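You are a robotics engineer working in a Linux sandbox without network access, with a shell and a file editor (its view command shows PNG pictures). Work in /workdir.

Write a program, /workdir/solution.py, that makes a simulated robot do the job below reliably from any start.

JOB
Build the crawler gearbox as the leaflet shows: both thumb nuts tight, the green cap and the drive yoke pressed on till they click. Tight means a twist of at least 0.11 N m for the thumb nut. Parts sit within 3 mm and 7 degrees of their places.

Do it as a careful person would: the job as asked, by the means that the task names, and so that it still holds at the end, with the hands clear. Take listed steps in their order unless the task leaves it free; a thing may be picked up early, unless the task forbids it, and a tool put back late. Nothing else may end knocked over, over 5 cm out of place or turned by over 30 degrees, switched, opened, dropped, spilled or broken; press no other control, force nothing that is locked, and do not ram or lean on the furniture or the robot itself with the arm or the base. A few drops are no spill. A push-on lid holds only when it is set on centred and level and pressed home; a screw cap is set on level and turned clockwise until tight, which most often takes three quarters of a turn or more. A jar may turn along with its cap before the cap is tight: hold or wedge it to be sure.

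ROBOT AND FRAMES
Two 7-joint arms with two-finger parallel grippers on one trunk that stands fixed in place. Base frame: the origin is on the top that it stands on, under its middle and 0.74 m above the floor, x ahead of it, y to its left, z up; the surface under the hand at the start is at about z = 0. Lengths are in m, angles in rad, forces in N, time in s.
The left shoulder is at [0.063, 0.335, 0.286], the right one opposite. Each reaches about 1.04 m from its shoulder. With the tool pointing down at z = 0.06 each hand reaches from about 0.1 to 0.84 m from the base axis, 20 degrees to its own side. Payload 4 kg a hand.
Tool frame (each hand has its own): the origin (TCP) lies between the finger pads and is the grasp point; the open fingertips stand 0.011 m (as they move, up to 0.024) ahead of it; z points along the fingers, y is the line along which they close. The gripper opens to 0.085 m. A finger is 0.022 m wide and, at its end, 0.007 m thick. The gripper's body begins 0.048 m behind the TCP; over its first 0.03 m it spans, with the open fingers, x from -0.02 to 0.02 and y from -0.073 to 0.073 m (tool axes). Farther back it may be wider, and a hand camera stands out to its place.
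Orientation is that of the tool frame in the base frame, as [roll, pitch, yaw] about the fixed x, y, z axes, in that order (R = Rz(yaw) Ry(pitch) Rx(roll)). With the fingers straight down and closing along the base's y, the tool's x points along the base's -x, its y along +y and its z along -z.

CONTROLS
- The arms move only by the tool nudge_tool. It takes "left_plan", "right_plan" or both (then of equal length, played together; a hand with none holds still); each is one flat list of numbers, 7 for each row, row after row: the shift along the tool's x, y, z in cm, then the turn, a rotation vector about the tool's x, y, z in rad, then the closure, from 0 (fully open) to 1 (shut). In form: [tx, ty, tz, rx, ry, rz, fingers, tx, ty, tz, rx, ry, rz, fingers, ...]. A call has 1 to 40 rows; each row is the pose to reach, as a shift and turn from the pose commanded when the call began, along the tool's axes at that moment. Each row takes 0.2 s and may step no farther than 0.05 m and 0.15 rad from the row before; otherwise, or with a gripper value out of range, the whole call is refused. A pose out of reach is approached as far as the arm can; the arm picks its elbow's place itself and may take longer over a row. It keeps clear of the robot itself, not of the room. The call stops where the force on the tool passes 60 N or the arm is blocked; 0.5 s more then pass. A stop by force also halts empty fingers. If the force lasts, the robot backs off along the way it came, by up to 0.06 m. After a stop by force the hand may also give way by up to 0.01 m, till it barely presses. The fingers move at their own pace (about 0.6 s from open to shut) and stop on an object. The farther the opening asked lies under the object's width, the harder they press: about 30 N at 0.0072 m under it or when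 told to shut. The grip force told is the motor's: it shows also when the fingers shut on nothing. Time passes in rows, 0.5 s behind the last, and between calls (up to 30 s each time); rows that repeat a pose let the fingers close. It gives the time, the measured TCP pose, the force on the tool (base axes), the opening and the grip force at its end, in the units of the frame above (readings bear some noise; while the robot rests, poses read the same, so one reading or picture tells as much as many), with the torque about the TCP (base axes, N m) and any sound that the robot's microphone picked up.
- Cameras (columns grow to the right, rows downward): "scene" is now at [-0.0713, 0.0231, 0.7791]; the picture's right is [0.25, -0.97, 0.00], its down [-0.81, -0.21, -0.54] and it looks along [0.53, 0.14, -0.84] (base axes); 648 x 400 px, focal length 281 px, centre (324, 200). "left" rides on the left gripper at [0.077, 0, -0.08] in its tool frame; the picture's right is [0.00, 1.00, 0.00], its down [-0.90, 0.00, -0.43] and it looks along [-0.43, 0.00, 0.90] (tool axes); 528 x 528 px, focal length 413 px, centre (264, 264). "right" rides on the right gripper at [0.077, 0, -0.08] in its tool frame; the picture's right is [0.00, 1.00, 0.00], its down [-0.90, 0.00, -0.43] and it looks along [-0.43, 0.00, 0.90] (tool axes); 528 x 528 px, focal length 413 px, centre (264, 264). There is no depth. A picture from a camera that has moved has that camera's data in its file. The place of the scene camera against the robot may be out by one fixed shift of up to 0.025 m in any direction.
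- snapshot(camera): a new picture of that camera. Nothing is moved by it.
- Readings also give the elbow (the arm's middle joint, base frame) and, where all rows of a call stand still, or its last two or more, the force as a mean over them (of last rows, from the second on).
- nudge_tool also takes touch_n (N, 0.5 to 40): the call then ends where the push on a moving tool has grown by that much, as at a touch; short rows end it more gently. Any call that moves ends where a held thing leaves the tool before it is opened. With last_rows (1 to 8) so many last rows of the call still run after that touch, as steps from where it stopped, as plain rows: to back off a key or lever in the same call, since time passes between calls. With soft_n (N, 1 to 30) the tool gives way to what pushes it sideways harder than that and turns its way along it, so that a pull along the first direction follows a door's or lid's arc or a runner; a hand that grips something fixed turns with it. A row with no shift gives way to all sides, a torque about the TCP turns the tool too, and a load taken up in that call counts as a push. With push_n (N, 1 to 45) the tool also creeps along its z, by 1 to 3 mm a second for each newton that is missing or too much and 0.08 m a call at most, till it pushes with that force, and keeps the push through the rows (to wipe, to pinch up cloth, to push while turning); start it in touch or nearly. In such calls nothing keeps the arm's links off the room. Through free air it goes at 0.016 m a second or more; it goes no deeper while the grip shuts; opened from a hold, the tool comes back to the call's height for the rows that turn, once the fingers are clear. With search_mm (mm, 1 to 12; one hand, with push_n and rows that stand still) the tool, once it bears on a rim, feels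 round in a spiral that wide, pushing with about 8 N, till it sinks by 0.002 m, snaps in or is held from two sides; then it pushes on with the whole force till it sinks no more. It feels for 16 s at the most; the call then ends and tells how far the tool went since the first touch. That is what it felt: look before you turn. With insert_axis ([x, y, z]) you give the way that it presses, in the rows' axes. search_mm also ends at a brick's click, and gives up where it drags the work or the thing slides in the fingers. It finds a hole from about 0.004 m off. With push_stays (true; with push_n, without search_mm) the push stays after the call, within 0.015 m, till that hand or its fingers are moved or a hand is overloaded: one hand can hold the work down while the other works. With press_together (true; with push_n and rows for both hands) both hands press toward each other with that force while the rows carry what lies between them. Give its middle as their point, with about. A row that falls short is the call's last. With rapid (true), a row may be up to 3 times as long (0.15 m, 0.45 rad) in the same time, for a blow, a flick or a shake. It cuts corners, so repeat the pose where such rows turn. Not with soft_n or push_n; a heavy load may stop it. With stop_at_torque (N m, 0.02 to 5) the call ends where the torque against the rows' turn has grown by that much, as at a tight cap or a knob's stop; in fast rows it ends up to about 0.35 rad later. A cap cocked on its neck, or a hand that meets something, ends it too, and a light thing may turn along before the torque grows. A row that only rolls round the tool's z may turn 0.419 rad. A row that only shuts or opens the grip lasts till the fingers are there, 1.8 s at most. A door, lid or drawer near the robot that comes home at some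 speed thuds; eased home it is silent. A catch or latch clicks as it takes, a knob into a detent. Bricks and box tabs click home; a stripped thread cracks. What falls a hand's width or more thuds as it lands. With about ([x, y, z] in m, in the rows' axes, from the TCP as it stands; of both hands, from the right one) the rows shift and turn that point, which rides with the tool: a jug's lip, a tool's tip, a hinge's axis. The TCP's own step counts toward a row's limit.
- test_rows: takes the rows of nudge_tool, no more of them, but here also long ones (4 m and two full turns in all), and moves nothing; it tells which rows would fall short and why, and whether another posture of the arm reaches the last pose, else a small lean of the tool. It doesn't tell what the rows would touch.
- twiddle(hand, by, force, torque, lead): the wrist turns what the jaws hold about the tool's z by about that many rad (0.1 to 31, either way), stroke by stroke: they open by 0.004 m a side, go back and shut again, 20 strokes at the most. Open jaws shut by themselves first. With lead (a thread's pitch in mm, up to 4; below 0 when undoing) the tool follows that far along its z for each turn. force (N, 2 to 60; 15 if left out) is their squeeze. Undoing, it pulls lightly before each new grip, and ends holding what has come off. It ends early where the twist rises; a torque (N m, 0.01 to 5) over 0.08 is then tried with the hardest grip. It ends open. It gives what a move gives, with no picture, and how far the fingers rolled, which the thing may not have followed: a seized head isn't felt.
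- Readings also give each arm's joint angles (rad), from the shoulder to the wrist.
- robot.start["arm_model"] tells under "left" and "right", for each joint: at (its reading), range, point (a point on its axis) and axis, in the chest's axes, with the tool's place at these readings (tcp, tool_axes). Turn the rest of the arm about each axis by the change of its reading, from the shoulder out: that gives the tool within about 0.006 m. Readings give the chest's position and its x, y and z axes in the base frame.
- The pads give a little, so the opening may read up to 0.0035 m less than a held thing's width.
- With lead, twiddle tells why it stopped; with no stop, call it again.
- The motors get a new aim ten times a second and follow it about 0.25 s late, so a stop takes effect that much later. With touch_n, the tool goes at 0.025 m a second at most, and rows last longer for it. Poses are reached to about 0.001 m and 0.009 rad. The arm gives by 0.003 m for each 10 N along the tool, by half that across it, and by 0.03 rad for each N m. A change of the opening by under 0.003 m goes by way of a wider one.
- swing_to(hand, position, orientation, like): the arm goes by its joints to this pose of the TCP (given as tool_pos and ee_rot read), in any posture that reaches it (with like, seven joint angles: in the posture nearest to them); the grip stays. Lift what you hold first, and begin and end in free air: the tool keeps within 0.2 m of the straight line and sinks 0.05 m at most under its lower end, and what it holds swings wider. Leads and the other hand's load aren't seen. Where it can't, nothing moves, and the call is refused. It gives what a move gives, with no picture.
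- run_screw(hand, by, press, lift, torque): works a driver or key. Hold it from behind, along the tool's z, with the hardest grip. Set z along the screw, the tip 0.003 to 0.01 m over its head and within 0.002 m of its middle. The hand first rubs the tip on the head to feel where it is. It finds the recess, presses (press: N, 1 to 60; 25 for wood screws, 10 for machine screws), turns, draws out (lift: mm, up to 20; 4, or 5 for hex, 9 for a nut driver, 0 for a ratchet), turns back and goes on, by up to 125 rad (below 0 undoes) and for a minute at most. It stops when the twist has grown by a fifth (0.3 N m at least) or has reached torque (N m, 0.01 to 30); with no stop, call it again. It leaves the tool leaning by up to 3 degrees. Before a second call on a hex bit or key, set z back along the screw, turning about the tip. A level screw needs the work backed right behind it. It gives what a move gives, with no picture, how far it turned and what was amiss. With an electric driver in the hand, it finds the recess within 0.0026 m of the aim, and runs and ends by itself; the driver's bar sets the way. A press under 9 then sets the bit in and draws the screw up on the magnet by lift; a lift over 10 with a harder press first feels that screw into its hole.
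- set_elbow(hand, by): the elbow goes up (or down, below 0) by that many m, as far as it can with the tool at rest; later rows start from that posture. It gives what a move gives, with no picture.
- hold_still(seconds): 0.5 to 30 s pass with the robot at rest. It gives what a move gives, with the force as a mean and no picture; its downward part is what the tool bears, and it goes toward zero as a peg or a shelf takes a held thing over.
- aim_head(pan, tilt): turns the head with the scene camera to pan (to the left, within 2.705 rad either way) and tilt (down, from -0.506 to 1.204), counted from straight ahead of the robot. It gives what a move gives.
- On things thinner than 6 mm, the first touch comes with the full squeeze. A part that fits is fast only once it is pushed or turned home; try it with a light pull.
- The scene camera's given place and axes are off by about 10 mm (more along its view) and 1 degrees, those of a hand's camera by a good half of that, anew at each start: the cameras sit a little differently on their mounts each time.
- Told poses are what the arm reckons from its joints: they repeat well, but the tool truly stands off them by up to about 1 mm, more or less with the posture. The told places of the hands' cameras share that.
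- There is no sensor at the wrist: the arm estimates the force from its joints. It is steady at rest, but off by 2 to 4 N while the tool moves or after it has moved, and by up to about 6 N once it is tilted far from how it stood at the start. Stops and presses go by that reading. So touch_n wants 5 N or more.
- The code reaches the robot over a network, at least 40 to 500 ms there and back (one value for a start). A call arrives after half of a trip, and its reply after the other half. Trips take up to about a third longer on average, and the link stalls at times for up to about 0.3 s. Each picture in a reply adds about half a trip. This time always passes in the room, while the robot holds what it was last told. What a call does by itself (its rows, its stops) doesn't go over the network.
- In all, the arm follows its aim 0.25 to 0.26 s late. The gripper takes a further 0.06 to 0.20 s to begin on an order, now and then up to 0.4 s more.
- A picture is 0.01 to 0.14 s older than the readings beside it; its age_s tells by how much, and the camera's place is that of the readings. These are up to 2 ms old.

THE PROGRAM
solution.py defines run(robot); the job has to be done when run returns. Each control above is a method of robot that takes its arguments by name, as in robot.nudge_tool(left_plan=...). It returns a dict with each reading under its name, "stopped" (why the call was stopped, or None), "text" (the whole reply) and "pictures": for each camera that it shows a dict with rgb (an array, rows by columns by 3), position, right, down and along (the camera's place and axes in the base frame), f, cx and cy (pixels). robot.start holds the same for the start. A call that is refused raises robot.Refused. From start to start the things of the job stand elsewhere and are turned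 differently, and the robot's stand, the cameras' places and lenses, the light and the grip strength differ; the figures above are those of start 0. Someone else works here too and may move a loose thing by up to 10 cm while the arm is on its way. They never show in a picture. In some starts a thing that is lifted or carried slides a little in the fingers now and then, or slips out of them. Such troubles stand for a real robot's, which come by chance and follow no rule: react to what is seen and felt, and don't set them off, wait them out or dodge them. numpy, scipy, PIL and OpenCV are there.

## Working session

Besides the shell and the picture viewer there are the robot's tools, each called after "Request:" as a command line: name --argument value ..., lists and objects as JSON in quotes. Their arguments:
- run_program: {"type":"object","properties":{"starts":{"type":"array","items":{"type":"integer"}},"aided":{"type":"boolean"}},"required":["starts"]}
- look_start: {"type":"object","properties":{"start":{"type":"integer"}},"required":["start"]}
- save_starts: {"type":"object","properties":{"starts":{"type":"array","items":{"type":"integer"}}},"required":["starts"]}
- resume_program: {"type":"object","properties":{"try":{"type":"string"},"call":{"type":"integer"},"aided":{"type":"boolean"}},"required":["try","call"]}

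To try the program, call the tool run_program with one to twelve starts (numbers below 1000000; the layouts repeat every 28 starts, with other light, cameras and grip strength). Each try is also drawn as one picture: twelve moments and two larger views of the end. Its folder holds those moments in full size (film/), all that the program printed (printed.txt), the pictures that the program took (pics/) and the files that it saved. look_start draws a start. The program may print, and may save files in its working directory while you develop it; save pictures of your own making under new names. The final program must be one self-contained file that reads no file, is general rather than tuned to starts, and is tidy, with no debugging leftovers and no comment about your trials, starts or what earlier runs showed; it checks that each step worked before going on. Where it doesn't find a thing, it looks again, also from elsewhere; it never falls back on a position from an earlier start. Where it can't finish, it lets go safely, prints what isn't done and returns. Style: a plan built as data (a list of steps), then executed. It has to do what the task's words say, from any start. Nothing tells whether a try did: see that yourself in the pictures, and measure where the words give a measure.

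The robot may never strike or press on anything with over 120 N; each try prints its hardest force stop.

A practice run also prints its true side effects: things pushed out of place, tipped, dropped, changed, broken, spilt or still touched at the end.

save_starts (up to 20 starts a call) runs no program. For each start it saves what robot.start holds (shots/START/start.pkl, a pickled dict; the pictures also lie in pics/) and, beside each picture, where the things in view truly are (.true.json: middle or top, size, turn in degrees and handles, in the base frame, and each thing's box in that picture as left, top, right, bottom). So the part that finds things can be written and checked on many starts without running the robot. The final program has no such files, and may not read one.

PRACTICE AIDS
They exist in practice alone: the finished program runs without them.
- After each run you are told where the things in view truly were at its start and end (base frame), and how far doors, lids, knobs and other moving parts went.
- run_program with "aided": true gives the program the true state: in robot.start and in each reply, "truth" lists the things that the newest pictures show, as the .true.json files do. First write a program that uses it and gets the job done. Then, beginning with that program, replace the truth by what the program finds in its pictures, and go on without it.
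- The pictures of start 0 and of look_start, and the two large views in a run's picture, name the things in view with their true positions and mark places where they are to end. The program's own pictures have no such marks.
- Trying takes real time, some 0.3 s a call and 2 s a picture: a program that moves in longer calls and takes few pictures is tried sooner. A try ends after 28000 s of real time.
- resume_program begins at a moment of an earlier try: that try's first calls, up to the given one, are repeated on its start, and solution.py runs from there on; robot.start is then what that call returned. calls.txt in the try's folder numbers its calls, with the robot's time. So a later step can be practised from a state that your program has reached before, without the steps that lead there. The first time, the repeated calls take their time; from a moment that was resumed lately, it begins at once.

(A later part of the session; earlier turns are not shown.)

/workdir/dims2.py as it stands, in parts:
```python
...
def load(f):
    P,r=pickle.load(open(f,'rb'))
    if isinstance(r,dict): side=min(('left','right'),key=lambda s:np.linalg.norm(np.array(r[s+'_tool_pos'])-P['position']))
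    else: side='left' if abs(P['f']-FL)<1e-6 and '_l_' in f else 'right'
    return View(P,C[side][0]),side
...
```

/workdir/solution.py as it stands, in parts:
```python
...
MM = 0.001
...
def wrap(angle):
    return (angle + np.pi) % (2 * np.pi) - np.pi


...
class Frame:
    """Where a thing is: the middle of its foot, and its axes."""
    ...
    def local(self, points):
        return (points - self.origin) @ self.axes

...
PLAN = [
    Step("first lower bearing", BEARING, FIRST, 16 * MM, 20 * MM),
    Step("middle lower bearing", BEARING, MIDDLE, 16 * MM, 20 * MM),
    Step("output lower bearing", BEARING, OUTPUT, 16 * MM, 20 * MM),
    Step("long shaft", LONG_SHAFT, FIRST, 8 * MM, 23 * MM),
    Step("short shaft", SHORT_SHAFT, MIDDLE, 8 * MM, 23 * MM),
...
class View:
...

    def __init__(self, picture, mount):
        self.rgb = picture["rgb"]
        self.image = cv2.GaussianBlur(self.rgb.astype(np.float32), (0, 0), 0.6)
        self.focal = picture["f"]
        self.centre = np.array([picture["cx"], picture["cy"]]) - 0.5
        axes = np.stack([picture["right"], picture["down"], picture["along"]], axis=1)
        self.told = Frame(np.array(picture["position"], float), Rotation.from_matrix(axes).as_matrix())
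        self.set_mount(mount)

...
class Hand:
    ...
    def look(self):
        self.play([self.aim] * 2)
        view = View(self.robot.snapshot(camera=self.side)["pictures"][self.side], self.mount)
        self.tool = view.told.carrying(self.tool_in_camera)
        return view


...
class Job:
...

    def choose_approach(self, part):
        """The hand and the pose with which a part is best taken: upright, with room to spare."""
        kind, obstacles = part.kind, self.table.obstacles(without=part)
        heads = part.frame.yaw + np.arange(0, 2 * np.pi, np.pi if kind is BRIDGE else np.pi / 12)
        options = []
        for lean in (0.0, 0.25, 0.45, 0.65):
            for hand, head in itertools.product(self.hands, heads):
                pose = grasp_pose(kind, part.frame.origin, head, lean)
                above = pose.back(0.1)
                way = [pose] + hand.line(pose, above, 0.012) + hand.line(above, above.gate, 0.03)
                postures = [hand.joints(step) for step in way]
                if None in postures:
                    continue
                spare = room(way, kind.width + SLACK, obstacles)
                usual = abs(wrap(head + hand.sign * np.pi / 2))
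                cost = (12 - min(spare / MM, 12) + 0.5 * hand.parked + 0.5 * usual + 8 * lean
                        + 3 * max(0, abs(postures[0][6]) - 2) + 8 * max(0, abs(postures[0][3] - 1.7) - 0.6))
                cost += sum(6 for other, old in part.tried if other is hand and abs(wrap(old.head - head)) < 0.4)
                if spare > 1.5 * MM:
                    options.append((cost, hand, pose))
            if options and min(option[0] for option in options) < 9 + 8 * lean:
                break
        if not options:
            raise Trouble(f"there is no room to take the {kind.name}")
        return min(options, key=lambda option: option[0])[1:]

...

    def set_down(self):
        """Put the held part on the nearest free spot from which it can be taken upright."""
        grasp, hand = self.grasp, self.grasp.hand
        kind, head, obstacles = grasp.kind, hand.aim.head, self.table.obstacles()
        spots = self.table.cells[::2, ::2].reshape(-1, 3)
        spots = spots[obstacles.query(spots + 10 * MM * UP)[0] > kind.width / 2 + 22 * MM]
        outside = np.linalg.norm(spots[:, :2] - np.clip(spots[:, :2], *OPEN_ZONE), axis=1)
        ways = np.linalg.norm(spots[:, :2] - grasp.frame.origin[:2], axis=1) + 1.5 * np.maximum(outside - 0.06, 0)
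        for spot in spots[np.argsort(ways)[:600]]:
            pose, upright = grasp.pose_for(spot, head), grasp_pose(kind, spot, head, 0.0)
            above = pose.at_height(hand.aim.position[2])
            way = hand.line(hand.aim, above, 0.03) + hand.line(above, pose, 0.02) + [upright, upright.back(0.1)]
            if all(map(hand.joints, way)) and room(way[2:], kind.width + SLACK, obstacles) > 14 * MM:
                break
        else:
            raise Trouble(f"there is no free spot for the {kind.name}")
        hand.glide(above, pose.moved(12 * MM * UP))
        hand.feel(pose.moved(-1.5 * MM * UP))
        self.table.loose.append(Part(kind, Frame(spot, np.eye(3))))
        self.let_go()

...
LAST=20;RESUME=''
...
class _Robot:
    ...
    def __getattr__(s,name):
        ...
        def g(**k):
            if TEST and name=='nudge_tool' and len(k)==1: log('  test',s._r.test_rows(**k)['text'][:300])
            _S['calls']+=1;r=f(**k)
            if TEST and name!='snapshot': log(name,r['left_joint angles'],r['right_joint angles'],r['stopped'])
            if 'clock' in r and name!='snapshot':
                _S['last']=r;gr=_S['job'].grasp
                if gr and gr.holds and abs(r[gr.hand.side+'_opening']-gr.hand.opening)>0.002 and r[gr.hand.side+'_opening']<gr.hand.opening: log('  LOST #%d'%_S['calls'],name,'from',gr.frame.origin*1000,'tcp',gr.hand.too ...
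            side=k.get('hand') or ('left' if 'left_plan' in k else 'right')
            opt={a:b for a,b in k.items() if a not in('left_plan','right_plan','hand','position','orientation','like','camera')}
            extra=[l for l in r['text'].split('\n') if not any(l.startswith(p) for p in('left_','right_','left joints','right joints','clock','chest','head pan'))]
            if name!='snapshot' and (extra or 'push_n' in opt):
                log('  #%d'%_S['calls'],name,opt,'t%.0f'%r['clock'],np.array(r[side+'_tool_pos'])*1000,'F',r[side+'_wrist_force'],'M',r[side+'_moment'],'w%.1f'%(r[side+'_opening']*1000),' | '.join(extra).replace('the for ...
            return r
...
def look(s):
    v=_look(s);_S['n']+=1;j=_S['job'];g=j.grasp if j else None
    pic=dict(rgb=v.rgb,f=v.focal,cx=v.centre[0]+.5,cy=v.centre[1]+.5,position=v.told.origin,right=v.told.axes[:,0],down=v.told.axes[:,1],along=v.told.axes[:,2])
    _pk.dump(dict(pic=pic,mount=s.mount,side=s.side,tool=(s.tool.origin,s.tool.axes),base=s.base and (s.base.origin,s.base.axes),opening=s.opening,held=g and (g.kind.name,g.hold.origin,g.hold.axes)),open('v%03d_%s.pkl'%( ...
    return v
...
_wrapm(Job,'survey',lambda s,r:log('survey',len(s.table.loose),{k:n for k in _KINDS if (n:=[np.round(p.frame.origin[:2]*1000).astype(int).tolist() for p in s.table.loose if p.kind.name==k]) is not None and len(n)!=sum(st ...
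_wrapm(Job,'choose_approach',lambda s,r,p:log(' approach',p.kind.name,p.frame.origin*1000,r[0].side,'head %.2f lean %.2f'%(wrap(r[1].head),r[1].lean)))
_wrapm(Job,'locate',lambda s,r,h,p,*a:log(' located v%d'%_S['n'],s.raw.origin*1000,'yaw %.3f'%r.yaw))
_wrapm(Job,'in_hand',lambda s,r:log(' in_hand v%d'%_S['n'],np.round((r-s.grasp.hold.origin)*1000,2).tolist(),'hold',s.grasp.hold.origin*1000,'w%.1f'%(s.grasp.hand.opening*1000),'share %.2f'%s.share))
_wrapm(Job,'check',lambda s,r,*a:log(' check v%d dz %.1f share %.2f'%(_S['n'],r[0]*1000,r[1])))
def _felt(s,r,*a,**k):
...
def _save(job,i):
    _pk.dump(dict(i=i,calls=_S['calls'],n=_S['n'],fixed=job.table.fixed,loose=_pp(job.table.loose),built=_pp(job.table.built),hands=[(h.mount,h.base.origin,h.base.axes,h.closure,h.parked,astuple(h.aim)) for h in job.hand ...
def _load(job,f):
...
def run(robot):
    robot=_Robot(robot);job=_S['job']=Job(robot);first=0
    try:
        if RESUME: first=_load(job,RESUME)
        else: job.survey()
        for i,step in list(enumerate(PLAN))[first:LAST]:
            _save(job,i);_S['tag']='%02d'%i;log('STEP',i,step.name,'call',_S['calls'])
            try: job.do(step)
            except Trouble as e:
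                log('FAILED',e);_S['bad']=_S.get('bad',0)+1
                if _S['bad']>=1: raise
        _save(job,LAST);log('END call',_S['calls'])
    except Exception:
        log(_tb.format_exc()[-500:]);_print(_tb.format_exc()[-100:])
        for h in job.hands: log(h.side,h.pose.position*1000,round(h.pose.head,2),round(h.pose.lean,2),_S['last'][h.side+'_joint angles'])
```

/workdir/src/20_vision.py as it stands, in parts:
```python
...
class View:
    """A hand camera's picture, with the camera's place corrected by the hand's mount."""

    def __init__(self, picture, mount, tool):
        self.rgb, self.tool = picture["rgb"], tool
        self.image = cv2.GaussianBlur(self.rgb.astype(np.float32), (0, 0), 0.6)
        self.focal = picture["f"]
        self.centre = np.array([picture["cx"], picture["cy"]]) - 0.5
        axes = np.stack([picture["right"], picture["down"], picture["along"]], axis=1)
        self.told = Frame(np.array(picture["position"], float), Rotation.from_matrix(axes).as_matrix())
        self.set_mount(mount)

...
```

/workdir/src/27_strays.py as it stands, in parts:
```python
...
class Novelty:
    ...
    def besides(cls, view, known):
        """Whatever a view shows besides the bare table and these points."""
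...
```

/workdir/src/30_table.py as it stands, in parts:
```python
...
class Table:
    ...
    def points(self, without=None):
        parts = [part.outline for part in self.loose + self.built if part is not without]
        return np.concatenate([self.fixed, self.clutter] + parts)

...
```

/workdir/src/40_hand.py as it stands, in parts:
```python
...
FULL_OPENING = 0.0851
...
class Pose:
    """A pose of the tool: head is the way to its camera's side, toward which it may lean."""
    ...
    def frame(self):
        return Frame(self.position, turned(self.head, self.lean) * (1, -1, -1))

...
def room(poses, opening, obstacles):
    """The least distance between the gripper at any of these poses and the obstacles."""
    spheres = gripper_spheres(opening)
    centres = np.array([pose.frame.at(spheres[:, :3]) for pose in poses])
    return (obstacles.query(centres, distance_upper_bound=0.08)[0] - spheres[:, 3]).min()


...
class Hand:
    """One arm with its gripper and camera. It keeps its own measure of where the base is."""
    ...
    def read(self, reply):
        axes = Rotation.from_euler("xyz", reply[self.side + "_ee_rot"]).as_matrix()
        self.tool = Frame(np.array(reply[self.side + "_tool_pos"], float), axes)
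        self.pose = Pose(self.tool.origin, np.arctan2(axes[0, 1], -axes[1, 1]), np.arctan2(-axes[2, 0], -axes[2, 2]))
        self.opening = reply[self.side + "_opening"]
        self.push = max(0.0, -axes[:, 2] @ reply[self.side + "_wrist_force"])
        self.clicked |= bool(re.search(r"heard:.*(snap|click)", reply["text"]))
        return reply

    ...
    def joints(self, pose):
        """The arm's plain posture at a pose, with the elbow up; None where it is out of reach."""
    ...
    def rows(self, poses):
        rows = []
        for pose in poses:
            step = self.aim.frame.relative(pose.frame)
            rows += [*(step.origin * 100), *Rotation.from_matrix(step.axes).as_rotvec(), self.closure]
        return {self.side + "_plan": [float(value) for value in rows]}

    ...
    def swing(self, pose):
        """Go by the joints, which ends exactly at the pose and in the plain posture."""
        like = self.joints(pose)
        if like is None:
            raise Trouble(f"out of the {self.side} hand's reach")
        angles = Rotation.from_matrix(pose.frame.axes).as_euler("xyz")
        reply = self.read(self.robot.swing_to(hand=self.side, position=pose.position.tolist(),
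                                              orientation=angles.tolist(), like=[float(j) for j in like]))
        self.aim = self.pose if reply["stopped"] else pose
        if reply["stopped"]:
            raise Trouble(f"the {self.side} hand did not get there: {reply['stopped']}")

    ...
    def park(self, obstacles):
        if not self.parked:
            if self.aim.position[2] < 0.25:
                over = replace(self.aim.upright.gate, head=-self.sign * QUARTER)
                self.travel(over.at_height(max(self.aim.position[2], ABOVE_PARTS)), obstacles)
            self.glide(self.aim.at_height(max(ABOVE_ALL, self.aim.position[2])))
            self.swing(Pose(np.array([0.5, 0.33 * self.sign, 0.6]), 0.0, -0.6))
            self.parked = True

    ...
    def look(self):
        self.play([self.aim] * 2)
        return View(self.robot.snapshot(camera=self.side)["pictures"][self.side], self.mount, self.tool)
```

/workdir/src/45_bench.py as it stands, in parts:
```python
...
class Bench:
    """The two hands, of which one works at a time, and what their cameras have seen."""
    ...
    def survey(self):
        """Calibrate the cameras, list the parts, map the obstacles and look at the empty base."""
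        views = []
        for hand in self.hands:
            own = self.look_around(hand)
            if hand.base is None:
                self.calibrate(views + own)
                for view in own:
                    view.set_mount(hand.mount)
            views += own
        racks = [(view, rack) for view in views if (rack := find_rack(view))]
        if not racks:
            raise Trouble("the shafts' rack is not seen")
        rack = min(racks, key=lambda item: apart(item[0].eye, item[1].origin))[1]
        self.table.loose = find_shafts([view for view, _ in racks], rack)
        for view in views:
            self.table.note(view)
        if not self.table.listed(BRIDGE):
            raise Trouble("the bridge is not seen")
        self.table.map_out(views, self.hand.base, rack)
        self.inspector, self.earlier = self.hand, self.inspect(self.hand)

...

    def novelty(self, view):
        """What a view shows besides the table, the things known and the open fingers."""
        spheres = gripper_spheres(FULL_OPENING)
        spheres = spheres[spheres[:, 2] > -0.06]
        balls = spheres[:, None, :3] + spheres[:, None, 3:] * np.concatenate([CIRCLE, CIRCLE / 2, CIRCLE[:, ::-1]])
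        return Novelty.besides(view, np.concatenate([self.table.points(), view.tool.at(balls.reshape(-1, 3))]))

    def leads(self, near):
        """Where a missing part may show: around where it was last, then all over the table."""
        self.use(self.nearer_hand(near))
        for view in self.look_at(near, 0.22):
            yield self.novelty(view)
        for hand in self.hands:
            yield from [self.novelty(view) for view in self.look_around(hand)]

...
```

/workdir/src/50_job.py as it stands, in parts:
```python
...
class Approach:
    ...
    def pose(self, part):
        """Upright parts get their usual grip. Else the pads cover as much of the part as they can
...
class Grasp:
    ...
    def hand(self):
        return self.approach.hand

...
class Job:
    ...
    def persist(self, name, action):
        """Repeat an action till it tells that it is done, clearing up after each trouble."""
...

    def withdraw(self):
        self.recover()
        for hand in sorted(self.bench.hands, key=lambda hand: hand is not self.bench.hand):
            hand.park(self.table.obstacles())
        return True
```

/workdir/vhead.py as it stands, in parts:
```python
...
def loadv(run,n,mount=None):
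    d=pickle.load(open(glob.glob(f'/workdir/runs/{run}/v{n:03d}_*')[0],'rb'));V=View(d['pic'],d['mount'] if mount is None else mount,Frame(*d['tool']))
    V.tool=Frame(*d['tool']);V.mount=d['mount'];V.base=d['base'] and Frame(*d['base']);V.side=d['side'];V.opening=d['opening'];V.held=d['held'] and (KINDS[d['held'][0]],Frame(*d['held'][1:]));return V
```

```bash
cd /workdir; python3 - <<'E'
p='/workdir/src/45_bench.py';s=open(p).read()
a=s.index('    def novelty(self');b=s.index('    def leads(')
s=s[:a]+s[b:]
s=s.replace("self.novelty(view)","Novelty.besides(view, self.table.points())")
open(p,'w').write(s)
p='/workdir/src/20_vision.py';s=open(p).read()
s=s.replace("    def __init__(self, picture, mount, tool):\n        self.rgb, self.tool = picture[\"rgb\"], tool","    def __init__(self, picture, mount):\n        self.rgb = picture[\"rgb\"]")
open(p,'w').write(s)
p='/workdir/src/40_hand.py';s=open(p).read()
s=s.replace('[self.side], self.mount, self.tool)','[self.side], self.mount)');open(p,'w').write(s)
p='/workdir/vhead.py';s=open(p).read()
s=s.replace("d['mount'] if mount is None else mount,Frame(*d['tool']))","d['mount'] if mount is None else mount)");open(p,'w').write(s)
E
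cat > pk_state.py <<'E'
import pickle as _pk
_KINDS={k.name:k for k in [s.kind for s in PLAN]}
def _pic(v): return dict(rgb=v.rgb,f=v.focal,cx=v.centre[0]+.5,cy=v.centre[1]+.5,position=v.told.origin,right=v.told.axes[:,0],down=v.told.axes[:,1],along=v.told.axes[:,2])
def _dump(o,f):
    class P(_pk.Pickler):
        def persistent_id(s,o):
            if isinstance(o,Kind): return ('kind',o.name)
            if isinstance(o,View): return ('view',_pic(o),o.eye,o.axes)
            if type(o).__name__=='_Robot' or (isinstance(o,type) and o.__name__=='Refused'): return ('robot',isinstance(o,type))
            if isinstance(o,type) and globals().get(o.__name__) is o: return ('cls',o.__name__)
    with open(f,'wb') as h: P(h).dump(o)
def _undump(f,robot=None):
    class U(_pk.Unpickler):
        def persistent_load(s,p):
            if p[0]=='kind': return _KINDS[p[1]]
            if p[0]=='view': v=View(p[1],np.zeros(6));v.eye,v.axes=p[2:];return v
            if p[0]=='robot': return robot and (robot.Refused if p[1] else robot)
            return globals()[p[1]]
    return U(open(f,'rb')).load()
E
cat > dev_tail.py <<'E'
# ---- dev tail ----
import os as _os, traceback as _tb, time as _time
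np.set_printoptions(precision=1, suppress=True, linewidth=200)
_S={'n':0,'calls':0,'tag':'init','job':None,'drop':None}
def log(*a):
    with open('log.txt','a') as f: _print(*a,file=f)
_print=print
def print(*a): log('!!',*a)
class _Robot:
    def __init__(s,r): s._r=r;s.start=r.start;s.Refused=r.Refused
    def __getattr__(s,name):
        f=getattr(s._r,name)
        def g(**k):
            _S['calls']+=1;r=f(**k)
            if 'clock' in r and name!='snapshot':
                _S['last']=r;gr=_S['job'].grasp
                if gr and gr.holds and r[gr.hand.side+'_opening']<gr.hand.opening-0.002: log('  LOST #%d'%_S['calls'],name,'from',gr.frame.origin*1000,'to',np.array(r[gr.hand.side+'_tool_pos'])*1000,r[gr.hand.side+'_opening'])
            side=k.get('hand') or ('left' if 'left_plan' in k else 'right')
            opt={a:b for a,b in k.items() if a not in('left_plan','right_plan','hand','position','orientation','like','camera')}
            extra=[l for l in r['text'].split('\n') if not any(l.startswith(p) for p in('left_','right_','left joints','right joints','clock','chest','head pan'))]
            if name!='snapshot' and (extra or 'push_n' in opt):
                log('  #%d'%_S['calls'],name,opt,'t%.0f'%r['clock'],np.array(r[side+'_tool_pos'])*1000,'F',r[side+'_wrist_force'],'M',r[side+'_moment'],'w%.1f'%(r[side+'_opening']*1000),' | '.join(extra).replace('the force on the tool changed by as much as was asked; the commanded pose now lies on the row\'s line, as far along as the tool got','TOUCH').replace('; the commanded pose is now the measured one','').replace('the right tool ','').replace('the left tool ','').replace(' (right hand)','').replace(' (left hand)','')[:420])
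            return r
        return g
_look=Hand.look
def look(s):
    v=_look(s);_S['n']+=1;j=_S['job'];g=j.grasp if j else None
    _pk.dump(dict(pic=_pic(v),mount=s.mount,side=s.side,tool=(s.tool.origin,s.tool.axes),base=s.base and (s.base.origin,s.base.axes),opening=s.opening,held=g and (g.part.kind.name,g.hold.origin,g.hold.axes)),open('v%03d_%s.pkl'%(_S['n'],_S['tag']),'wb'))
    return v
Hand.look=look
_play=Hand.play
def play(s,poses,**o):
    g=_S['job'].grasp
    if _S['drop'] is not None and g and s.closure==1 and not o and g.seen is not None and poses[0] is not s.aim:
        k=_S['drop'];_S['drop']-=len(poses)
        if _S['drop']<0 and k<37:
            _S['drop']=None;ps=poses[:k+2];rows=s.rows(ps);key=list(rows)[0];a=np.array(rows[key]).reshape(-1,7);a[k:,6]=max(0,1-(s.opening+.012)/FULL_OPENING)
            a=np.concatenate([a,a[-1:],a[-1:]])[:40];r=s.read(s.robot.nudge_tool(**{key:a.ravel().tolist()}));s.aim=s.pose if r['stopped'] else ps[-1]
            log('  DROP',g.part.kind.name,g.frame.origin*1000);r=dict(_play(s,[s.aim]*4));r['stopped']='the held thing left the tool (test)';return r
    return _play(s,poses,**o)
Hand.play=play
def _wrapm(cls,name,after,before=None):
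    f=getattr(cls,name)
    def g(s,*a,**k):
        if before: before(s,*a)
        r=f(s,*a,**k);after(s,r,*a);return r
    setattr(cls,name,g)
_tilt=lambda F:np.arccos(np.clip(F.axes[2,2],-1,1))
_wrapm(Bench,'calibrate',lambda s,r,*a:log('cal',s.hand.side,s.hand.mount*1000,s.hand.base.origin*1000,round(s.hand.base.yaw,4)))
_wrapm(Bench,'survey',lambda s,r:log('survey',len(s.table.loose),{k:n for k in _KINDS if (n:=[np.round(p.frame.origin[:2]*1000).astype(int).tolist() for p in s.table.loose if p.kind.name==k]) is not None and len(n)!=sum(st.kind.name==k for st in PLAN)}))
_wrapm(Bench,'seek',lambda s,r,*a:None,lambda s,k,p:log(' seek',k.name,p*1000,'v%d'%_S['n']))
_wrapm(Bench,'examine',lambda s,r,k,p,c:log(' examined v%d'%_S['n'],p*1000,r and '%s tilt %.2f yaw %.2f astray %d'%(r.middle*1000,_tilt(r.frame),wrap(r.frame.yaw),r.astray)))
_ex=Bench.examine
def _examine(s,k,p,c):
    n=_S['n'];r=_ex(s,k,p,c);_dump(dict(kind=k,place=p,changes=c,earlier=s.earlier,first=n+1,last=_S['n'],points=s.table.points().astype(np.float32),part=r,same=s.hand is s.inspector),'ex%03d.pkl'%_S['n']);return r
Bench.examine=_examine
_wrapm(Job,'choose_approach',lambda s,r,p:log(' approach',p.kind.name,p.frame.origin*1000,r.hand.side,'head %.2f lean %.2f'%(wrap(r.head),r.lean),'turn %.2f slack %.0f'%(r.turn,(r.opening-p.kind.width)*1000),'call',_S['calls']))
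_wrapm(Job,'locate',lambda s,r,p,a:log(' located v%d'%_S['n'],p.frame.origin*1000,'yaw %.3f'%p.frame.yaw,'shares %.2f %.2f'%tuple(s.shares)))
_wrapm(Job,'set_down',lambda s,r:log(' set_down',s.tried[-1][1].position*1000,'head %.2f lean %.2f'%(wrap(s.tried[-1][1].head),s.tried[-1][1].lean)))
_wrapm(Grasp,'watch',lambda s,r:log(' watch v%d'%_S['n'],'slide %.2f'%((s.hold.origin[2]-_S['hz'])*1000),'w%.1f'%(s.hand.opening*1000)),lambda s:_S.update(hz=s.hold.origin[2]))
_wrapm(Job,'accept',lambda s,r,*a:log(' check v%d dz %.1f share %.2f'%(_S['n'],s.checked[0]*1000,s.checked[1]),r))
def _felt(s,r,*a,**k):
    g=_S['job'].grasp
    if g: log('   foot',s.base.local(g.frame.origin)*1000,'left %.1f'%(r*1000))
_wrapm(Hand,'feel',_felt)
def run(robot):
    robot=_Robot(robot);job=_S['job']=Job(robot);first=0
    try:
        if RESUME:
            job,first,_S['calls'],_S['n']=_undump(RESUME,robot);_S['job']=job
        elif not job.persist('survey',job.prepare): return
        rng=np.random.default_rng(int(abs(job.bench.hands[0].mount[0])*1e7)+SEED)
        for i,step in list(enumerate(PLAN))[first:LAST]:
            _dump((job,i,_S['calls'],_S['n']),'state%02d.pkl'%i);_S['tag']='%02d'%i;log('STEP',i,step.name,'call',_S['calls'])
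            _S['drop']=int(rng.integers(2,30)) if rng.random()<DROP(i,step) else None
            if not job.persist(step.name,partial(job.attempt,step)): log('FAILED',step.name);break
        else: _dump((job,LAST,_S['calls'],_S['n']),'state%02d.pkl'%LAST);log('END call',_S['calls'])
        _S['drop']=None;job.persist('withdraw',job.withdraw)
    except Exception:
        log(_tb.format_exc()[-700:]);_print(_tb.format_exc()[-100:])
        for h in job.bench.hands: log(h.side,h.pose.position*1000,round(h.pose.head,2),round(h.pose.lean,2),_S['last'][h.side+'_joint angles'])
E
cat > build.sh <<'E'
#!/bin/bash
# build.sh [dev LAST [DROP-expr(i,step) [SEED [RESUME [extra code]]]]]
cd /workdir; cat src/*.py > solution.py
if [ "$1" = dev ]; then echo "LAST=${2:-20};DROP=lambda i,step:${3:-0};SEED=${4:-0};RESUME='$5';$6" >> solution.py; cat pk_state.py dev_tail.py >> solution.py; fi
python3 -c "import ast;ast.parse(open('solution.py').read())"; python3 -m pyflakes solution.py 2>/dev/null | head
E
echo 'exec(open("/workdir/pk_state.py").read())' | cat vhead.py <(echo) - > v2 && mv v2 vhead.py
./build.sh dev 20 0; python3 - <<'E'
exec(open('/workdir/vhead.py').read())
class R: pass
r=R();r.start=pickle.load(open('/workdir/shots/0/start.pkl','rb'));h=Hand(r,'left');g=Hand(r,'right')
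print(np.round(h.joints(Pose(np.array([141.6,-45.6,120.2])*MM,-.26,.25)),3),np.round(g.joints(g.pose),3),np.round(h.joints(h.pose),3))
def fk(side,q):
    m=r.start['arm_model'][side];T=np.eye(4)
    for a,p,ax,v in zip(m['at'],m['point'],m['axis'],q):
        Rr=Rotation.from_rotvec(np.array(ax)*(v-a)).as_matrix();M=np.eye(4);M[:3,:3]=Rr;M[:3,3]=np.array(p)-Rr@p;T=T@M
    return T[:3,:3]@m['tcp']+T[:3,3]+[0,0,.2857],T[:3,:3]@np.array(m['tool_axes']).T
for H in (h,g):
  for P in (Pose(np.array([.3,0,.05]),.5,-1.1),Pose(np.array([.3,0,.05]),-2.,.6),Pose(np.array([.3,0,.05]),2.5,-1.)):
    q=H.joints(P)
    if q: p,A=fk(H.side,q);print(H.side,np.round(q,2),(p-P.position)*1000,np.abs(A-P.frame.axes).max().round(3))
E
```

```text
Traceback (most recent call last):
  File "<stdin>", line 4, in <module>
TypeError: unsupported operand type(s) for *: 'NoneType' and 'float'
```

```bash
cd /workdir; python3 - <<'E'
exec(open('/workdir/vhead.py').read())
class R: pass
r=R();r.start=pickle.load(open('/workdir/shots/0/start.pkl','rb'));h=Hand(r,'left');g=Hand(r,'right')
print(np.round(h.joints(Pose(np.array([141.6,-45.6,120.2])*MM,-.26,.25)),3),np.round(g.joints(g.pose),3))
def fk(side,q):
    m=r.start['arm_model'][side];T=np.eye(4)
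    for a,p,ax,v in zip(m['at'],m['point'],m['axis'],q):
        Rr=Rotation.from_rotvec(np.array(ax)*(v-a)).as_matrix();M=np.eye(4);M[:3,:3]=Rr;M[:3,3]=np.array(p)-Rr@p;T=T@M
    return T[:3,:3]@m['tcp']+T[:3,3]+[0,0,.2857],T[:3,:3]@np.array(m['tool_axes']).T
for H in (h,g):
  for P in (Pose(np.array([.3,0,.05]),.5,-1.1),Pose(np.array([.3,0,.05]),-2.,.6),Pose(np.array([.3,0,.05]),-.3,-1.)):
    q=H.joints(P)
    if q: p,A=fk(H.side,q);print(H.side,np.round(q,2),(p-P.position)*1000,np.abs(A-P.frame.axes).max().round(3))
for i in range(14):
    d=pickle.load(open(f'/workdir/shots/{i}/start.pkl','rb'));print(np.round(d['left_tool_pos'],2),np.round(d['right_tool_pos'],2),end=' | ')
E
```

```text
[ 1.21  0.53  0.    1.86 -0.26  0.92 -0.78] [ 0.76  0.31  0.    1.53 -0.    1.3   2.38]
left [1.25 0.89 0.   1.59 0.43 1.17 0.48] [-4.13 -5.33 -0.43] 0.0
[0.5  0.38 0.35] [ 0.37 -0.04  0.29] | [0.44 0.48 0.31] [ 0.38 -0.02  0.34] | [0.39 0.25 0.36] [ 0.44 -0.14  0.35] | [0.38 0.46 0.37] [0.37 0.05 0.32] | [0.48 0.5  0.36] [ 0.38 -0.03  0.28] | [0.42 0.2  0.31] [ 0.44 -0.15  0.32] | [0.4  0.23 0.34] [ 0.44 -0.15  0.29] | [0.38 0.26 0.31] [ 0.37 -0.03  0.34] | [0.4  0.22 0.35] [ 0.36 -0.1   0.36] | [0.44 0.12 0.34] [ 0.43 -0.17  0.37] | [0.54 0.05 0.3 ] [ 0.54 -0.46  0.27] | [0.5  0.31 0.32] [ 0.45 -0.11  0.3 ] | [0.43 0.15 0.3 ] [ 0.36 -0.11  0.36] | [0.4  0.23 0.34] [ 0.45 -0.1   0.29] | 
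```

```bash
cd /workdir; sed -i 's/if self.aim.position\[2\] < 0.25:/if self.aim.position[2] < 0.2:/' src/40_hand.py; python3 - <<'E'
exec(open('/workdir/vhead.py').read())
j=_undump if 0 else None
class R: pass
r=R();r.start=pickle.load(open('/workdir/shots/0/start.pkl','rb'));h=Hand(r,'left')
fx=pickle.load(open('runs/021_start9/state05.pkl','rb'))['fixed'];ob=cKDTree(fx[fx[:,2]>.07])
for lean in (-1.1,-.95,.6):
  print(lean)
  for x in (.42,.35,.25,.17):
    print('  '.join(''.join('x' if (q:=h.joints(P:=Pose(np.array([x,y,.03]),a,lean))) and abs(q[6])<2.3 and room([P],.03,ob)>.012 else '.' for a in np.arange(-6,6)*np.pi/6) for y in (.3,.2,.1,0,-.1,-.2)))
E
./build.sh dev 20 0
```

```text
-1.1
............  ............  ............  ............  ............  ............
............  ............  ............  ............  ............  ............
............  ............  ............  ............  ............  ............
............  ............  ............  ............  ............  ............
-0.95
............  ............  ............  ............  ............  ............
............  ............  ............  ............  ............  ............
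............  ............  ............  ............  ............  ............
............  ............  ............  ............  ............  ............
0.6
..xx....xxx.  .xxx....xx..  .xxx.....x..  xxx......x..  xxxx.....x..  xx.......x.x
..xxx..xxx..  .xxxx..xxx..  .xxxx...xx..  xxxx.x..xx..  xxxx...xxx..  x.x.....xx.x
...xxxxxx...  ..xxxxxxx...  ..xxxxxxx...  .xxxxxxxx...  x..xxxxxx...  .....x.xx..x
....xxxx....  ...xxxxx....  ...xxxxx....  ..xxxxxxx...  ....xxxxx...  ....xxxxx..x
```

Request:
run_program --starts '[4,5,8,10]'

```text
start 4: the program ran to its end; ended at 2333 s after 1052 calls; force stops 0; side effects: none; picture: runs/022_start4/film.png
truly, at the start (base frame, m): ball bearing middle [0.073, -0.056, 0.004], turned -107.0 degrees; ball bearing middle [0.225, 0.278, 0.004], turned 74.0 degrees; ball bearing middle [0.142, 0.011, 0.004], turned 167.0 degrees; ball bearing middle [0.31, 0.171, 0.004], turned 180.0 degrees; ball bearing middle [0.336, 0.316, 0.004], turned -136.0 degrees; ball bearing middle [0.197, 0.23, 0.004], turned 106.0 degrees; long shaft middle [0.375, 0.069, 0.039], turned -86.0 degrees; short shaft middle [0.378, 0.024, 0.029], turned -86.0 degrees; output shaft middle [0.371, 0.114, 0.034], turned -86.0 degrees; small gear middle [0.115, -0.038, 0.008], turned -179.0 degrees; idler gear middle [0.341, -0.111, 0.008], turned -40.0 degrees; large gear middle [0.113, 0.116, 0.008], turned 163.0 degrees; spur gear middle [0.084, -0.223, 0.006], turned -156.0 degrees; bearing bridge middle [0.31, 0.053, 0.016], turned -90.0 degrees; spacer middle [0.381, 0.192, 0.012], turned -35.0 degrees; spacer middle [0.28, -0.103, 0.012], turned -79.0 degrees
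truly, at the end (base frame, m): ball bearing middle [0.227, 0.065, 0.049], turned 74.0 degrees; ball bearing middle [0.227, 0.02, 0.049], turned -164.0 degrees; short shaft middle [0.227, 0.065, 0.031], turned -85.0 degrees; idler gear middle [0.227, 0.065, 0.031], turned -40.0 degrees; large gear middle [0.227, 0.02, 0.031], turned 163.0 degrees; spur gear middle [0.227, 0.095, 0.059], turned -156.0 degrees; bearing bridge middle [0.227, 0.057, 0.045], turned -90.0 degrees; spacer middle [0.227, -0.024, 0.028], turned -38.0 degrees; thumb nut middle [0.227, -0.025, 0.054], turned -49.0 degrees; thumb nut middle [0.227, 0.14, 0.054], turned 51.0 degrees; retaining cap middle [0.227, 0.095, 0.073], turned -29.0 degrees; drive yoke middle [0.227, 0.02, 0.066], turned 89.0 degrees

start 5: the program ran to its end; ended at 6541 s after 2891 calls; force stops 0; side effects: none; picture: runs/022_start5/film.png
truly, at the start (base frame, m): ball bearing middle [0.265, 0.057, 0.004], turned 49.0 degrees; ball bearing middle [0.389, 0.059, 0.004], turned 73.0 degrees; ball bearing middle [0.294, 0.19, 0.004], turned 63.0 degrees; ball bearing middle [0.159, -0.066, 0.004], turned 148.0 degrees; ball bearing middle [0.125, 0.132, 0.004], turned 70.0 degrees; ball bearing middle [0.18, 0.296, 0.004], turned -99.0 degrees; long shaft middle [0.468, 0.005, 0.039], turned -88.0 degrees; short shaft middle [0.469, -0.04, 0.029], turned -88.0 degrees; output shaft middle [0.467, 0.05, 0.034], turned -88.0 degrees; small gear middle [0.348, -0.222, 0.008], turned -136.0 degrees; idler gear middle [0.438, -0.369, 0.008], turned 107.0 degrees; large gear middle [0.176, -0.262, 0.008], turned 164.0 degrees; spur gear middle [0.431, -0.246, 0.006], turned 161.0 degrees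; bearing bridge middle [0.398, -0.071, 0.016], turned -96.0 degrees; spacer middle [0.268, -0.366, 0.012], turned -40.0 degrees; thumb nut middle [0.423, 0.159, 0.009], turned -140.0 degrees
truly, at the end (base frame, m): ball bearing middle [0.278, -0.085, 0.049], turned 63.0 degrees; ball bearing middle [0.277, -0.13, 0.049], turned -101.0 degrees; short shaft middle [0.277, -0.085, 0.031], turned -86.0 degrees; idler gear middle [0.278, -0.085, 0.031], turned 107.0 degrees; large gear middle [0.277, -0.13, 0.031], turned 140.0 degrees; spur gear middle [0.278, -0.056, 0.059], turned 163.0 degrees; bearing bridge middle [0.277, -0.093, 0.045], turned -90.0 degrees; thumb nut middle [0.277, -0.175, 0.054], turned -162.0 degrees; thumb nut middle [0.277, -0.01, 0.054], turned 166.0 degrees; retaining cap middle [0.278, -0.057, 0.073], turned -148.0 degrees; drive yoke middle [0.277, -0.13, 0.066], turned -89.0 degrees

start 8: the program ran to its end; ended at 3016 s after 1366 calls; force stops 0; side effects: none; picture: runs/022_start8/film.png
truly, at the start (base frame, m): ball bearing middle [0.173, 0.038, 0.004], turned 21.0 degrees; ball bearing middle [0.272, 0.345, 0.004], turned 13.0 degrees; ball bearing middle [0.356, 0.169, 0.004], turned 30.0 degrees; ball bearing middle [0.426, 0.192, 0.004], turned -52.0 degrees; ball bearing middle [0.317, 0.26, 0.004], turned 26.0 degrees; ball bearing middle [0.428, 0.315, 0.004], turned 130.0 degrees; long shaft middle [0.464, 0.079, 0.039], turned -93.0 degrees; short shaft middle [0.462, 0.034, 0.029], turned -93.0 degrees; output shaft middle [0.466, 0.124, 0.034], turned -93.0 degrees; small gear middle [0.162, -0.013, 0.008], turned -78.0 degrees; idler gear middle [0.37, -0.239, 0.008], turned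 64.0 degrees; large gear middle [0.191, -0.34, 0.008], turned 177.0 degrees; spur gear middle [0.499, -0.281, 0.006], turned 57.0 degrees; bearing bridge middle [0.383, 0.012, 0.016], turned -77.0 degrees; spacer middle [0.47, -0.112, 0.012], turned -19.0 degrees; spacer middle [0.427, 0.246, 0.012], turned 65.0 degrees
truly, at the end (base frame, m): ball bearing middle [0.277, 0.015, 0.049], turned 13.0 degrees; ball bearing middle [0.277, 0.045, 0.049], turned -48.0 degrees; ball bearing middle [0.277, -0.03, 0.049], turned 103.0 degrees; long shaft middle [0.277, 0.045, 0.041], turned -93.0 degrees; short shaft middle [0.277, 0.015, 0.031], turned -93.0 degrees; output shaft middle [0.277, -0.03, 0.036], turned -93.0 degrees; idler gear middle [0.277, 0.015, 0.031], turned 64.0 degrees; large gear middle [0.277, -0.03, 0.031], turned 152.0 degrees; spur gear middle [0.277, 0.045, 0.059], turned 42.0 degrees; bearing bridge middle [0.277, 0.007, 0.045], turned -90.0 degrees; thumb nut middle [0.277, -0.075, 0.054], turned 82.0 degrees; thumb nut middle [0.277, 0.09, 0.054], turned 39.0 degrees; retaining cap middle [0.277, 0.046, 0.073], turned -68.0 degrees; drive yoke middle [0.277, -0.03, 0.066], turned 90.0 degrees

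start 10: the program ran to its end; ended at 2390 s after 1217 calls; force stops 0; side effects: none; picture: runs/022_start10/film.png
truly, at the start (base frame, m): ball bearing middle [0.41, -0.171, 0.004], turned -174.0 degrees; ball bearing middle [0.421, 0.147, 0.004], turned -47.0 degrees; ball bearing middle [0.224, 0.002, 0.004], turned -70.0 degrees; ball bearing middle [0.172, 0.033, 0.004], turned 6.0 degrees; ball bearing middle [0.156, -0.122, 0.004], turned -81.0 degrees; ball bearing middle [0.279, 0.071, 0.004], turned 46.0 degrees; long shaft middle [0.446, 0.019, 0.039], turned -104.0 degrees; short shaft middle [0.435, -0.025, 0.029], turned -104.0 degrees; output shaft middle [0.456, 0.063, 0.034], turned -104.0 degrees; small gear middle [0.132, -0.198, 0.008], turned -169.0 degrees; idler gear middle [0.238, -0.374, 0.008], turned -138.0 degrees; large gear middle [0.154, -0.035, 0.008], turned -140.0 degrees; spur gear middle [0.318, -0.302, 0.006], turned 70.0 degrees; bearing bridge middle [0.36, -0.097, 0.016], turned -90.0 degrees; spacer middle [0.248, -0.244, 0.012], turned -158.0 degrees; spacer middle [0.199, 0.07, 0.012], turned 98.0 degrees
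truly, at the end (base frame, m): ball bearing middle [0.277, -0.13, 0.049], turned -72.0 degrees; ball bearing middle [0.278, -0.085, 0.049], turned -72.0 degrees; long shaft middle [0.277, -0.055, 0.041], turned -103.0 degrees; short shaft middle [0.277, -0.085, 0.031], turned -97.0 degrees; idler gear middle [0.277, -0.085, 0.031], turned -138.0 degrees; large gear middle [0.277, -0.13, 0.031], turned -155.0 degrees; spur gear middle [0.277, -0.055, 0.059], turned 70.0 degrees; bearing bridge middle [0.278, -0.093, 0.045], turned -90.0 degrees; thumb nut middle [0.277, -0.175, 0.054], turned 10.0 degrees; thumb nut middle [0.277, -0.01, 0.054], turned 7.0 degrees; drive yoke middle [0.277, -0.13, 0.066], turned -92.0 degrees
```

```bash
cd /workdir; cat > sm.py <<'E'
import sys,re
# compact summary: troubles, drops, seeks, odd checks
for r in sys.argv[1:]:
    out=[];step='-';said=None
    for l in open(f'runs/{r}/log.txt').read().split('\n'):
        t=None;l=re.sub(r' +',' ',l).replace('[ ','[').replace(' ]',']');w=l.split()
        z=lambda s:re.sub(r'\.\d*','',s)
        if l.startswith('STEP'): step=w[1]
        elif l.startswith('survey') and '{}' not in l: t=l[:120]
        elif l.startswith(' approach') and ('lean 0.00' not in l or 'turn 0.00' not in l or 'slack 6' in l): t='A'+l[l.index(']')+1:].replace(' head ',' h').replace(' lean ',' l').replace(' turn ',' t').replace(' slack ',' s').replace(' call ',' #').replace('left','L').replace('right','R')
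        elif l.startswith(' located') and min(map(float,w[-2:]))<.45: t='loc %s %s/%s'%(w[1],w[-2],w[-1])
        elif l.startswith(' watch') and abs(float(w[3]))>0: t='slide %s %s'%(w[1],w[3])
        elif 'search_mm' in l: t='S'
        elif 'heard' in l and 'snap' not in l: t='<'+l.split('heard')[1][2:8]+'>'
        elif l.startswith(' LOST'): t='LOST'+z(l[l.index('from')+4:l.index(' to ')])
        elif l.startswith(' DROP'): t=z(l[1:])
        elif l.startswith(' seek'): t='seek '+w[-1]
        elif l.startswith(' examined'): t='ex '+w[1]+(z(l[l.index('['):l.index(']')+1])+'-' if 'None' in l else ' '+z(l[l.rindex('['):l.rindex(']')+1])+l[l.rindex(']')+1:].replace(' tilt ',' t').replace(' yaw ',' y').replace(' astray ',' a'))
        elif l.startswith(' set_down'): t='put'+z(l[9:l.index(']')+1])+l[l.index(']')+1:].replace(' head ',' h').replace(' lean ',' l')
        elif l.startswith(' check') and (abs(float(w[3]))>1.5 or float(w[5])<.35): t='chk %s %s/%s'%(w[1],w[3],w[5])
        elif l.startswith('!!'): t='!'+l.split(': ',1)[-1].replace('the ','')[:60]
        elif l.startswith('END') or l.startswith('FAILED') or 'Error' in l: t=l[:90]
        if t:
            if said!=step: out.append('\n  %s:'%step);said=step
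            out.append(t+';')
    print('==',r,' '.join(out)[:int(__import__('os').environ.get('W',2500))])
E
python3 sm.py 022_start{4,5,8,10}
```

```text
== 022_start4 
  6: A R h0.26 l0.25 t0.00 s12 #323; put [138 -30 27] h0.26 l0.25; 
  10: !spacer is not seen clearly; seek v90; ex v96 [406 236 12] t0.00 y0.10 a0; 
  12: A L h-1.31 l0.25 t0.00 s12 #597; put [154 -89 27] h-1.31 l0.25; 
  14: !fingers did not close on bearing; seek v124; ex v129[68 -142 12]-; ex v132[414 -147 12]-; ex v135[456 -150 12]-; ex v139 [335 316 3] t0.00 y0.25 a0; 
  17: A L h0.79 l0.25 t0.00 s12 #920; put [168 -196 24] h0.79 l0.25; 
  19: END call 1047;
== 022_start5 
  0: !fingers did not close on bearing; seek v28; ex v33 [147 -67 6] t0.40 y-2.98 a1; A R h0.16 l0.00 t0.40 s12 #163; put [156 -75 24] h-0.36 l0.40; seek v33; ex v38 [154 -74 5] t0.45 y-2.99 a1; A R h-2.99 l0.00 t-0.45 s12 #200; put [262 119 24] h2.77 l-0.45; seek v38; ex v41[107 -291 12]-; ex v42[87 -293 12]-; ex v45[402 15 12]-; ex v48[415 -17 12]-; ex v49[567 39 12]-; ex v52[351 -224 12]-; ex v55[434 -238 12]-; ex v58[444 -281 12]-; S; 
  1: S; 
  4: slide v99 -5.00; slide v100 4.25; 
  8: A L h0.00 l0.25 t0.00 s12 #649; put [167 -210 24] h0.00 l0.25; !large gear is not seen clearly; seek v124; ex v129 [169 -209 7] t0.00 y0.15 a0; loc v131 0.39/0.73; 
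  9: A L h0.00 l0.65 t0.00 s12 #757; put [161 18 27] h0.52 l0.65; 
  10: A R h0.26 l0.25 t0.00 s12 #813; put [318 -255 27] h0.26 l0.25; 
  14: A R h-0.52 l0.25 t0.00 s12 #980; put [198 225 27] h-0.52 l0.25; 
  17: chk v195 0.5/0.30; 
  18: chk v201 -1.6/0.54; 
  19: chk v207 -0.0/0.18; !green cap does not sit in its place; seek v207; ex v212[292 -63 12]-; ex v215[301 -38 12]-; ex v218[287 -22 12]-; ex v221[266 -36 12]-; ex v224[-19 -111 12]-; ex v228[255 768 12]-; ex v228[183 769 12]-; ex v228[148 769 12]-; seek v240; ex v245[293 -63 12]-; ex v248[303 -37 12]-; ex v251[289 -21 12]-; !there is no free way for left hand; seek v261; ex v266[302 -34 12]-; ex v269[268 -34 12]-; ex v273[72 -17 12]-; ex v274[18 60 12]-; !there is no free way for left hand; seek v287; ex v292[295 -61 12]-; ex v295[302 -36 12]-; ex v298[287 -21 12]-; !there is no free way for left hand; seek v308; ex v313[301 -60 12]-; ex v316[302 -38 12]-; ex v319[289 -23 12]-; ex v323[73 -16 12]-; ex v324[18 60 12]-; ex v329[491 753 12]-; ex v329[510 752 12]-; ex v329[549 752 12]-; !no green cap is in sight; seek v341; ex v346[289 -41 12]-; ex v349[303 -35 12]-; !there is no free way for left hand; seek v359; ex v364[297 -90 12]-; ex v367[295 -62 12]-; ex v370[303 -35 12]-; ex v373[289 -21 12]-; ex v377[72 -16 12]-; ex v378[16 61 12]-; ex v383[462 753 12]-; ex v383[485 754 12]-; !no green cap is in sight; seek v395; ex v400[291 -64 12]-; ex v403[302 -35 12]-; ex v406[289 -23 12]-; ex v409[267 -39 12]-; ex v413[72 -15 12]-; ex v414[14 62 12]-; ex v419[209 771 12]-; ex v419[143 770 12]-; !no green cap is in sight; seek v431; ex v436[298 -61 12]-; ex v439[303 -35 12]-; ex v442[288 -21 12]-; ex v445[269 -59 12]-; ex v448[278 -39 12]-; ex v451[268 -17 12]-; ex v455[72 -15 12]-; ex v456[17 59 12]-; !no green cap is in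 sight; seek v473; ex v478[291 -41
== 022_start8 
  1: !fingers did not close on bearing; seek v34; ex v39[489 146 12]-; ex v40[532 119 12]-; ex v41[557 133 12]-; ex v45 [368 169 3] t0.00 y0.35 a0; 
  2: !fingers did not close on bearing; seek v53; ex v58[471 228 12]-; ex v61[500 139 12]-; ex v64[384 18 12]-; ex v67[285 42 12]-; ex v70[274 53 12]-; ex v73[393 -24 12]-; ex v76[275 22 12]-; ex v79[403 -68 12]-; 
  6: chk v120 1.3/0.34; 
  8: A L h0.52 l0.25 t0.00 s12 #645; put [212 -226 25] h0.52 l0.25; !large gear is not seen clearly; seek v130; ex v136 [214 -225 7] t0.00 y0.42 a0; 
  9: A L h-2.88 l0.25 t0.00 s12 #758; put [397 -134 28] h-2.88 l0.25; 
  13: A L h-0.26 l0.25 t0.00 s12 #919; put [303 225 27] h-0.26 l0.25; 
  14: !fingers did not close on bearing; seek v178; ex v183[267 57 12]-; ex v186[261 42 12]-; ex v189[266 21 12]-; ex v192[262 5 12]-; ex v196 [430 316 3] t0.00 y0.00 a0; 
  16: A R h0.26 l0.25 t0.00 s12 #1174; put [169 194 27] h0.26 l0.25; 
  18: A R h0.26 l0.25 t0.00 s12 #1269; put [153 -30 28] h0.26 l0.25; 
  19: chk v236 1.9/0.31; END call 1361;
== 022_start10 
  0: A R h0.00 l0.25 t0.00 s12 #113; put [334 60 27] h0.00 l0.25; 
  1: S; 
  4: S; 
  6: A L h-0.52 l0.25 t0.00 s12 #356; put [168 -194 28] h-0.52 l0.25; 
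  7: A R h0.00 l0.25 t0.00 s12 #412; put [392 -255 25] h0.00 l0.25; 
  14: !fingers did not close on bearing; seek v120; ex v126 [413 146 3] t0.00 y0.17 a0; chk v132 1.5/0.28; !output upper bearing does not sit in its place; chk v134 2.3/0.49; 
  16: A R h0.26 l0.25 t0.00 s12 #817; put [199 225 27] h0.26 l0.25; 
  17: A R h0.79 l0.25 t0.00 s12 #883; put [348 -256 24] h0.79 l0.25; 
  18: S; 
  19: A R h-1.05 l0.65 t0.00 s12 #977; !there is no free way for right hand; A R h-0.52 l0.65 t0.00 s12 #979; !there is no free way for right hand; A R h-1.05 l0.65 t0.00 s12 #981; !there is no free way for right hand; A R h-0.52 l0.65 t0.00 s12 #983; !there is no free way for right hand; A R h0.00 l0.65 t0.00 s12 #985; !there is no free way for right hand; A R h-1.05 l0.65 t0.00 s12 #987; !there is no free way for right hand; A R h-0.52 l0.65 t0.00 s12 #989; !there is no free way for right hand; A R h0.00 l0.65 t0.00 s12 #991; !there is no free way for right hand; A L h0.52 l0.65 t0.00 s12 #993; !fingers touched something beside green cap; seek v165; ex v170[277 -139 12]-; ex v173[256 -85 12]-; ex v176[272 -85 12]-; ex v179[285 -68 12]-; ex v182[230 -35 12]-; ex v185[262 -43 12]-; ex v188[290 -37 12]-; ex v188[-29 50 12]-; A R h-1.05 l0.65 t0.00 s12 #1209; !there is no free way for right hand; A R h-0.52 l0.65 t0.00 s12 #1211; !there is no free way for right hand; A R h0.00 l0.65 t0.00 s12 #1213; !there is no free way for right hand; FAILED green cap;
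```

```bash
cd /workdir
grep -h -B4 "did not close" runs/022_start{4,8,10}/log.txt | grep -v "^STEP\|check" | cut -c1-150 | head -14; sed -n 1,12p runs/022_start4/calls.txt | cut -c1-200 | tail -2; python3 - <<'E'
import re,collections,numpy as np
S=collections.defaultdict(list);C=collections.defaultdict(list)
for r in (4,5,8,10):
    for l in open(f'/workdir/runs/022_start{r}/log.txt'):
        if l.startswith('STEP'): st=int(l.split()[1])
        if l.startswith(' approach'): k=l[10:].split('[')[0]
        if l.startswith(' located'): S[k].append(min(map(float,l.split()[-2:])))
        if l.startswith(' check') and len(C[st])<4: C[st].append(l.split()[3]+'/'+l.split()[5][1:])
print({k:(min(v),round(np.median(v),2).item()) for k,v in S.items()})
for k,v in C.items(): print(k,*v,end=' | ')
E
```

```text
 approach bearing [337.8 316.1   0. ] left head -1.57 lean 0.00 turn 0.00 slack 12 call 694
 located v124 [336.7 315.8   0. ] yaw 0.000 shares 1.00 1.00
!! output upper bearing: the fingers did not close on the bearing
--
 approach bearing [355.5 167.6   0. ] right head 1.57 lean 0.00 turn 0.00 slack 12 call 148
 located v34 [355.5 168.    0. ] yaw 0.000 shares 1.00 1.00
  #160 nudge_tool {} t324 [355.1 168.6  30.6] F [-0.5, 0.7, 2.0] M [-0.28, -0.01, -0.04] w0.0 stopped in row 3: the held thing left the tool
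!! middle lower bearing: the fingers did not close on the bearing
--
 approach bearing [425.9 192.4   0. ] left head -1.57 lean 0.00 turn 0.00 slack 12 call 255
 located v53 [425.9 192.5   0. ] yaw 0.000 shares 1.00 1.00
!! output lower bearing: the fingers did not close on the bearing
--
 approach bearing [428.5 315.8   0. ] left head -1.57 lean 0.00 turn 0.00 slack 12 call 981
11 33.8 s snapshot
12 39.9 s nudge_tool
{'bearing ': (0.64, 1.0), 'long shaft ': (0.56, 0.63), 'short shaft ': (0.52, 0.57), 'output shaft ': (0.46, 0.66), 'small gear ': (0.67, 0.9), 'idler gear ': (0.82, 0.96), 'large gear ': (0.39, 0.62), 'spacer ': (0.76, 0.81), 'bridge ': (0.63, 0.67), 'thumb nut ': (0.86, 0.92), 'spur gear ': (0.74, 0.83), 'drive yoke ': (0.58, 0.72), 'green cap ': (0.72, 0.82)}
0 -0.3/.95 0.2/.87 0.2/.00 0.2/.92 | 1 0.1/.97 -0.1/.82 -0.6/.00 0.2/.96 | 2 -0.6/.94 0.9/.92 -0.6/.96 0.4/.99 | 3 -0.3/.61 -0.3/.53 0.3/.59 -0.4/.50 | 4 0.3/.58 0.7/.39 0.7/.46 0.0/.59 | 5 -0.2/.68 -0.6/.67 -0.5/.62 0.1/.42 | 6 0.5/.66 0.3/.49 1.3/.34 -0.7/.44 | 7 -0.7/.62 0.1/.53 -0.8/.60 -0.3/.59 | 8 -0.2/.57 -0.4/.51 -0.6/.40 -0.1/.54 | 9 -1.3/.69 -0.5/.78 -0.6/.81 0.2/.54 | 10 -1.2/.67 -0.8/.55 -1.1/.72 -0.6/.64 | 11 -0.1/.56 -0.3/.49 -0.4/.57 -0.3/.54 | 12 -0.4/.41 0.1/.41 0.3/.62 -0.2/.40 | 13 -0.5/.99 0.3/.64 -0.4/.98 -0.7/.53 | 14 0.1/.84 1.1/.65 -0.7/.69 1.5/.28 | 15 -0.2/.82 -0.6/.75 -0.3/.81 -0.3/.88 | 16 -0.1/.74 -0.4/.73 -0.2/.81 -0.1/.80 | 17 -0.7/.44 0.5/.30 -1.0/.45 -0.2/.63 | 18 -0.8/.51 -1.6/.54 -0.8/.53 0.2/.39 | 19 0.7/.45 -0.0/.18 1.9/.31 | 
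```

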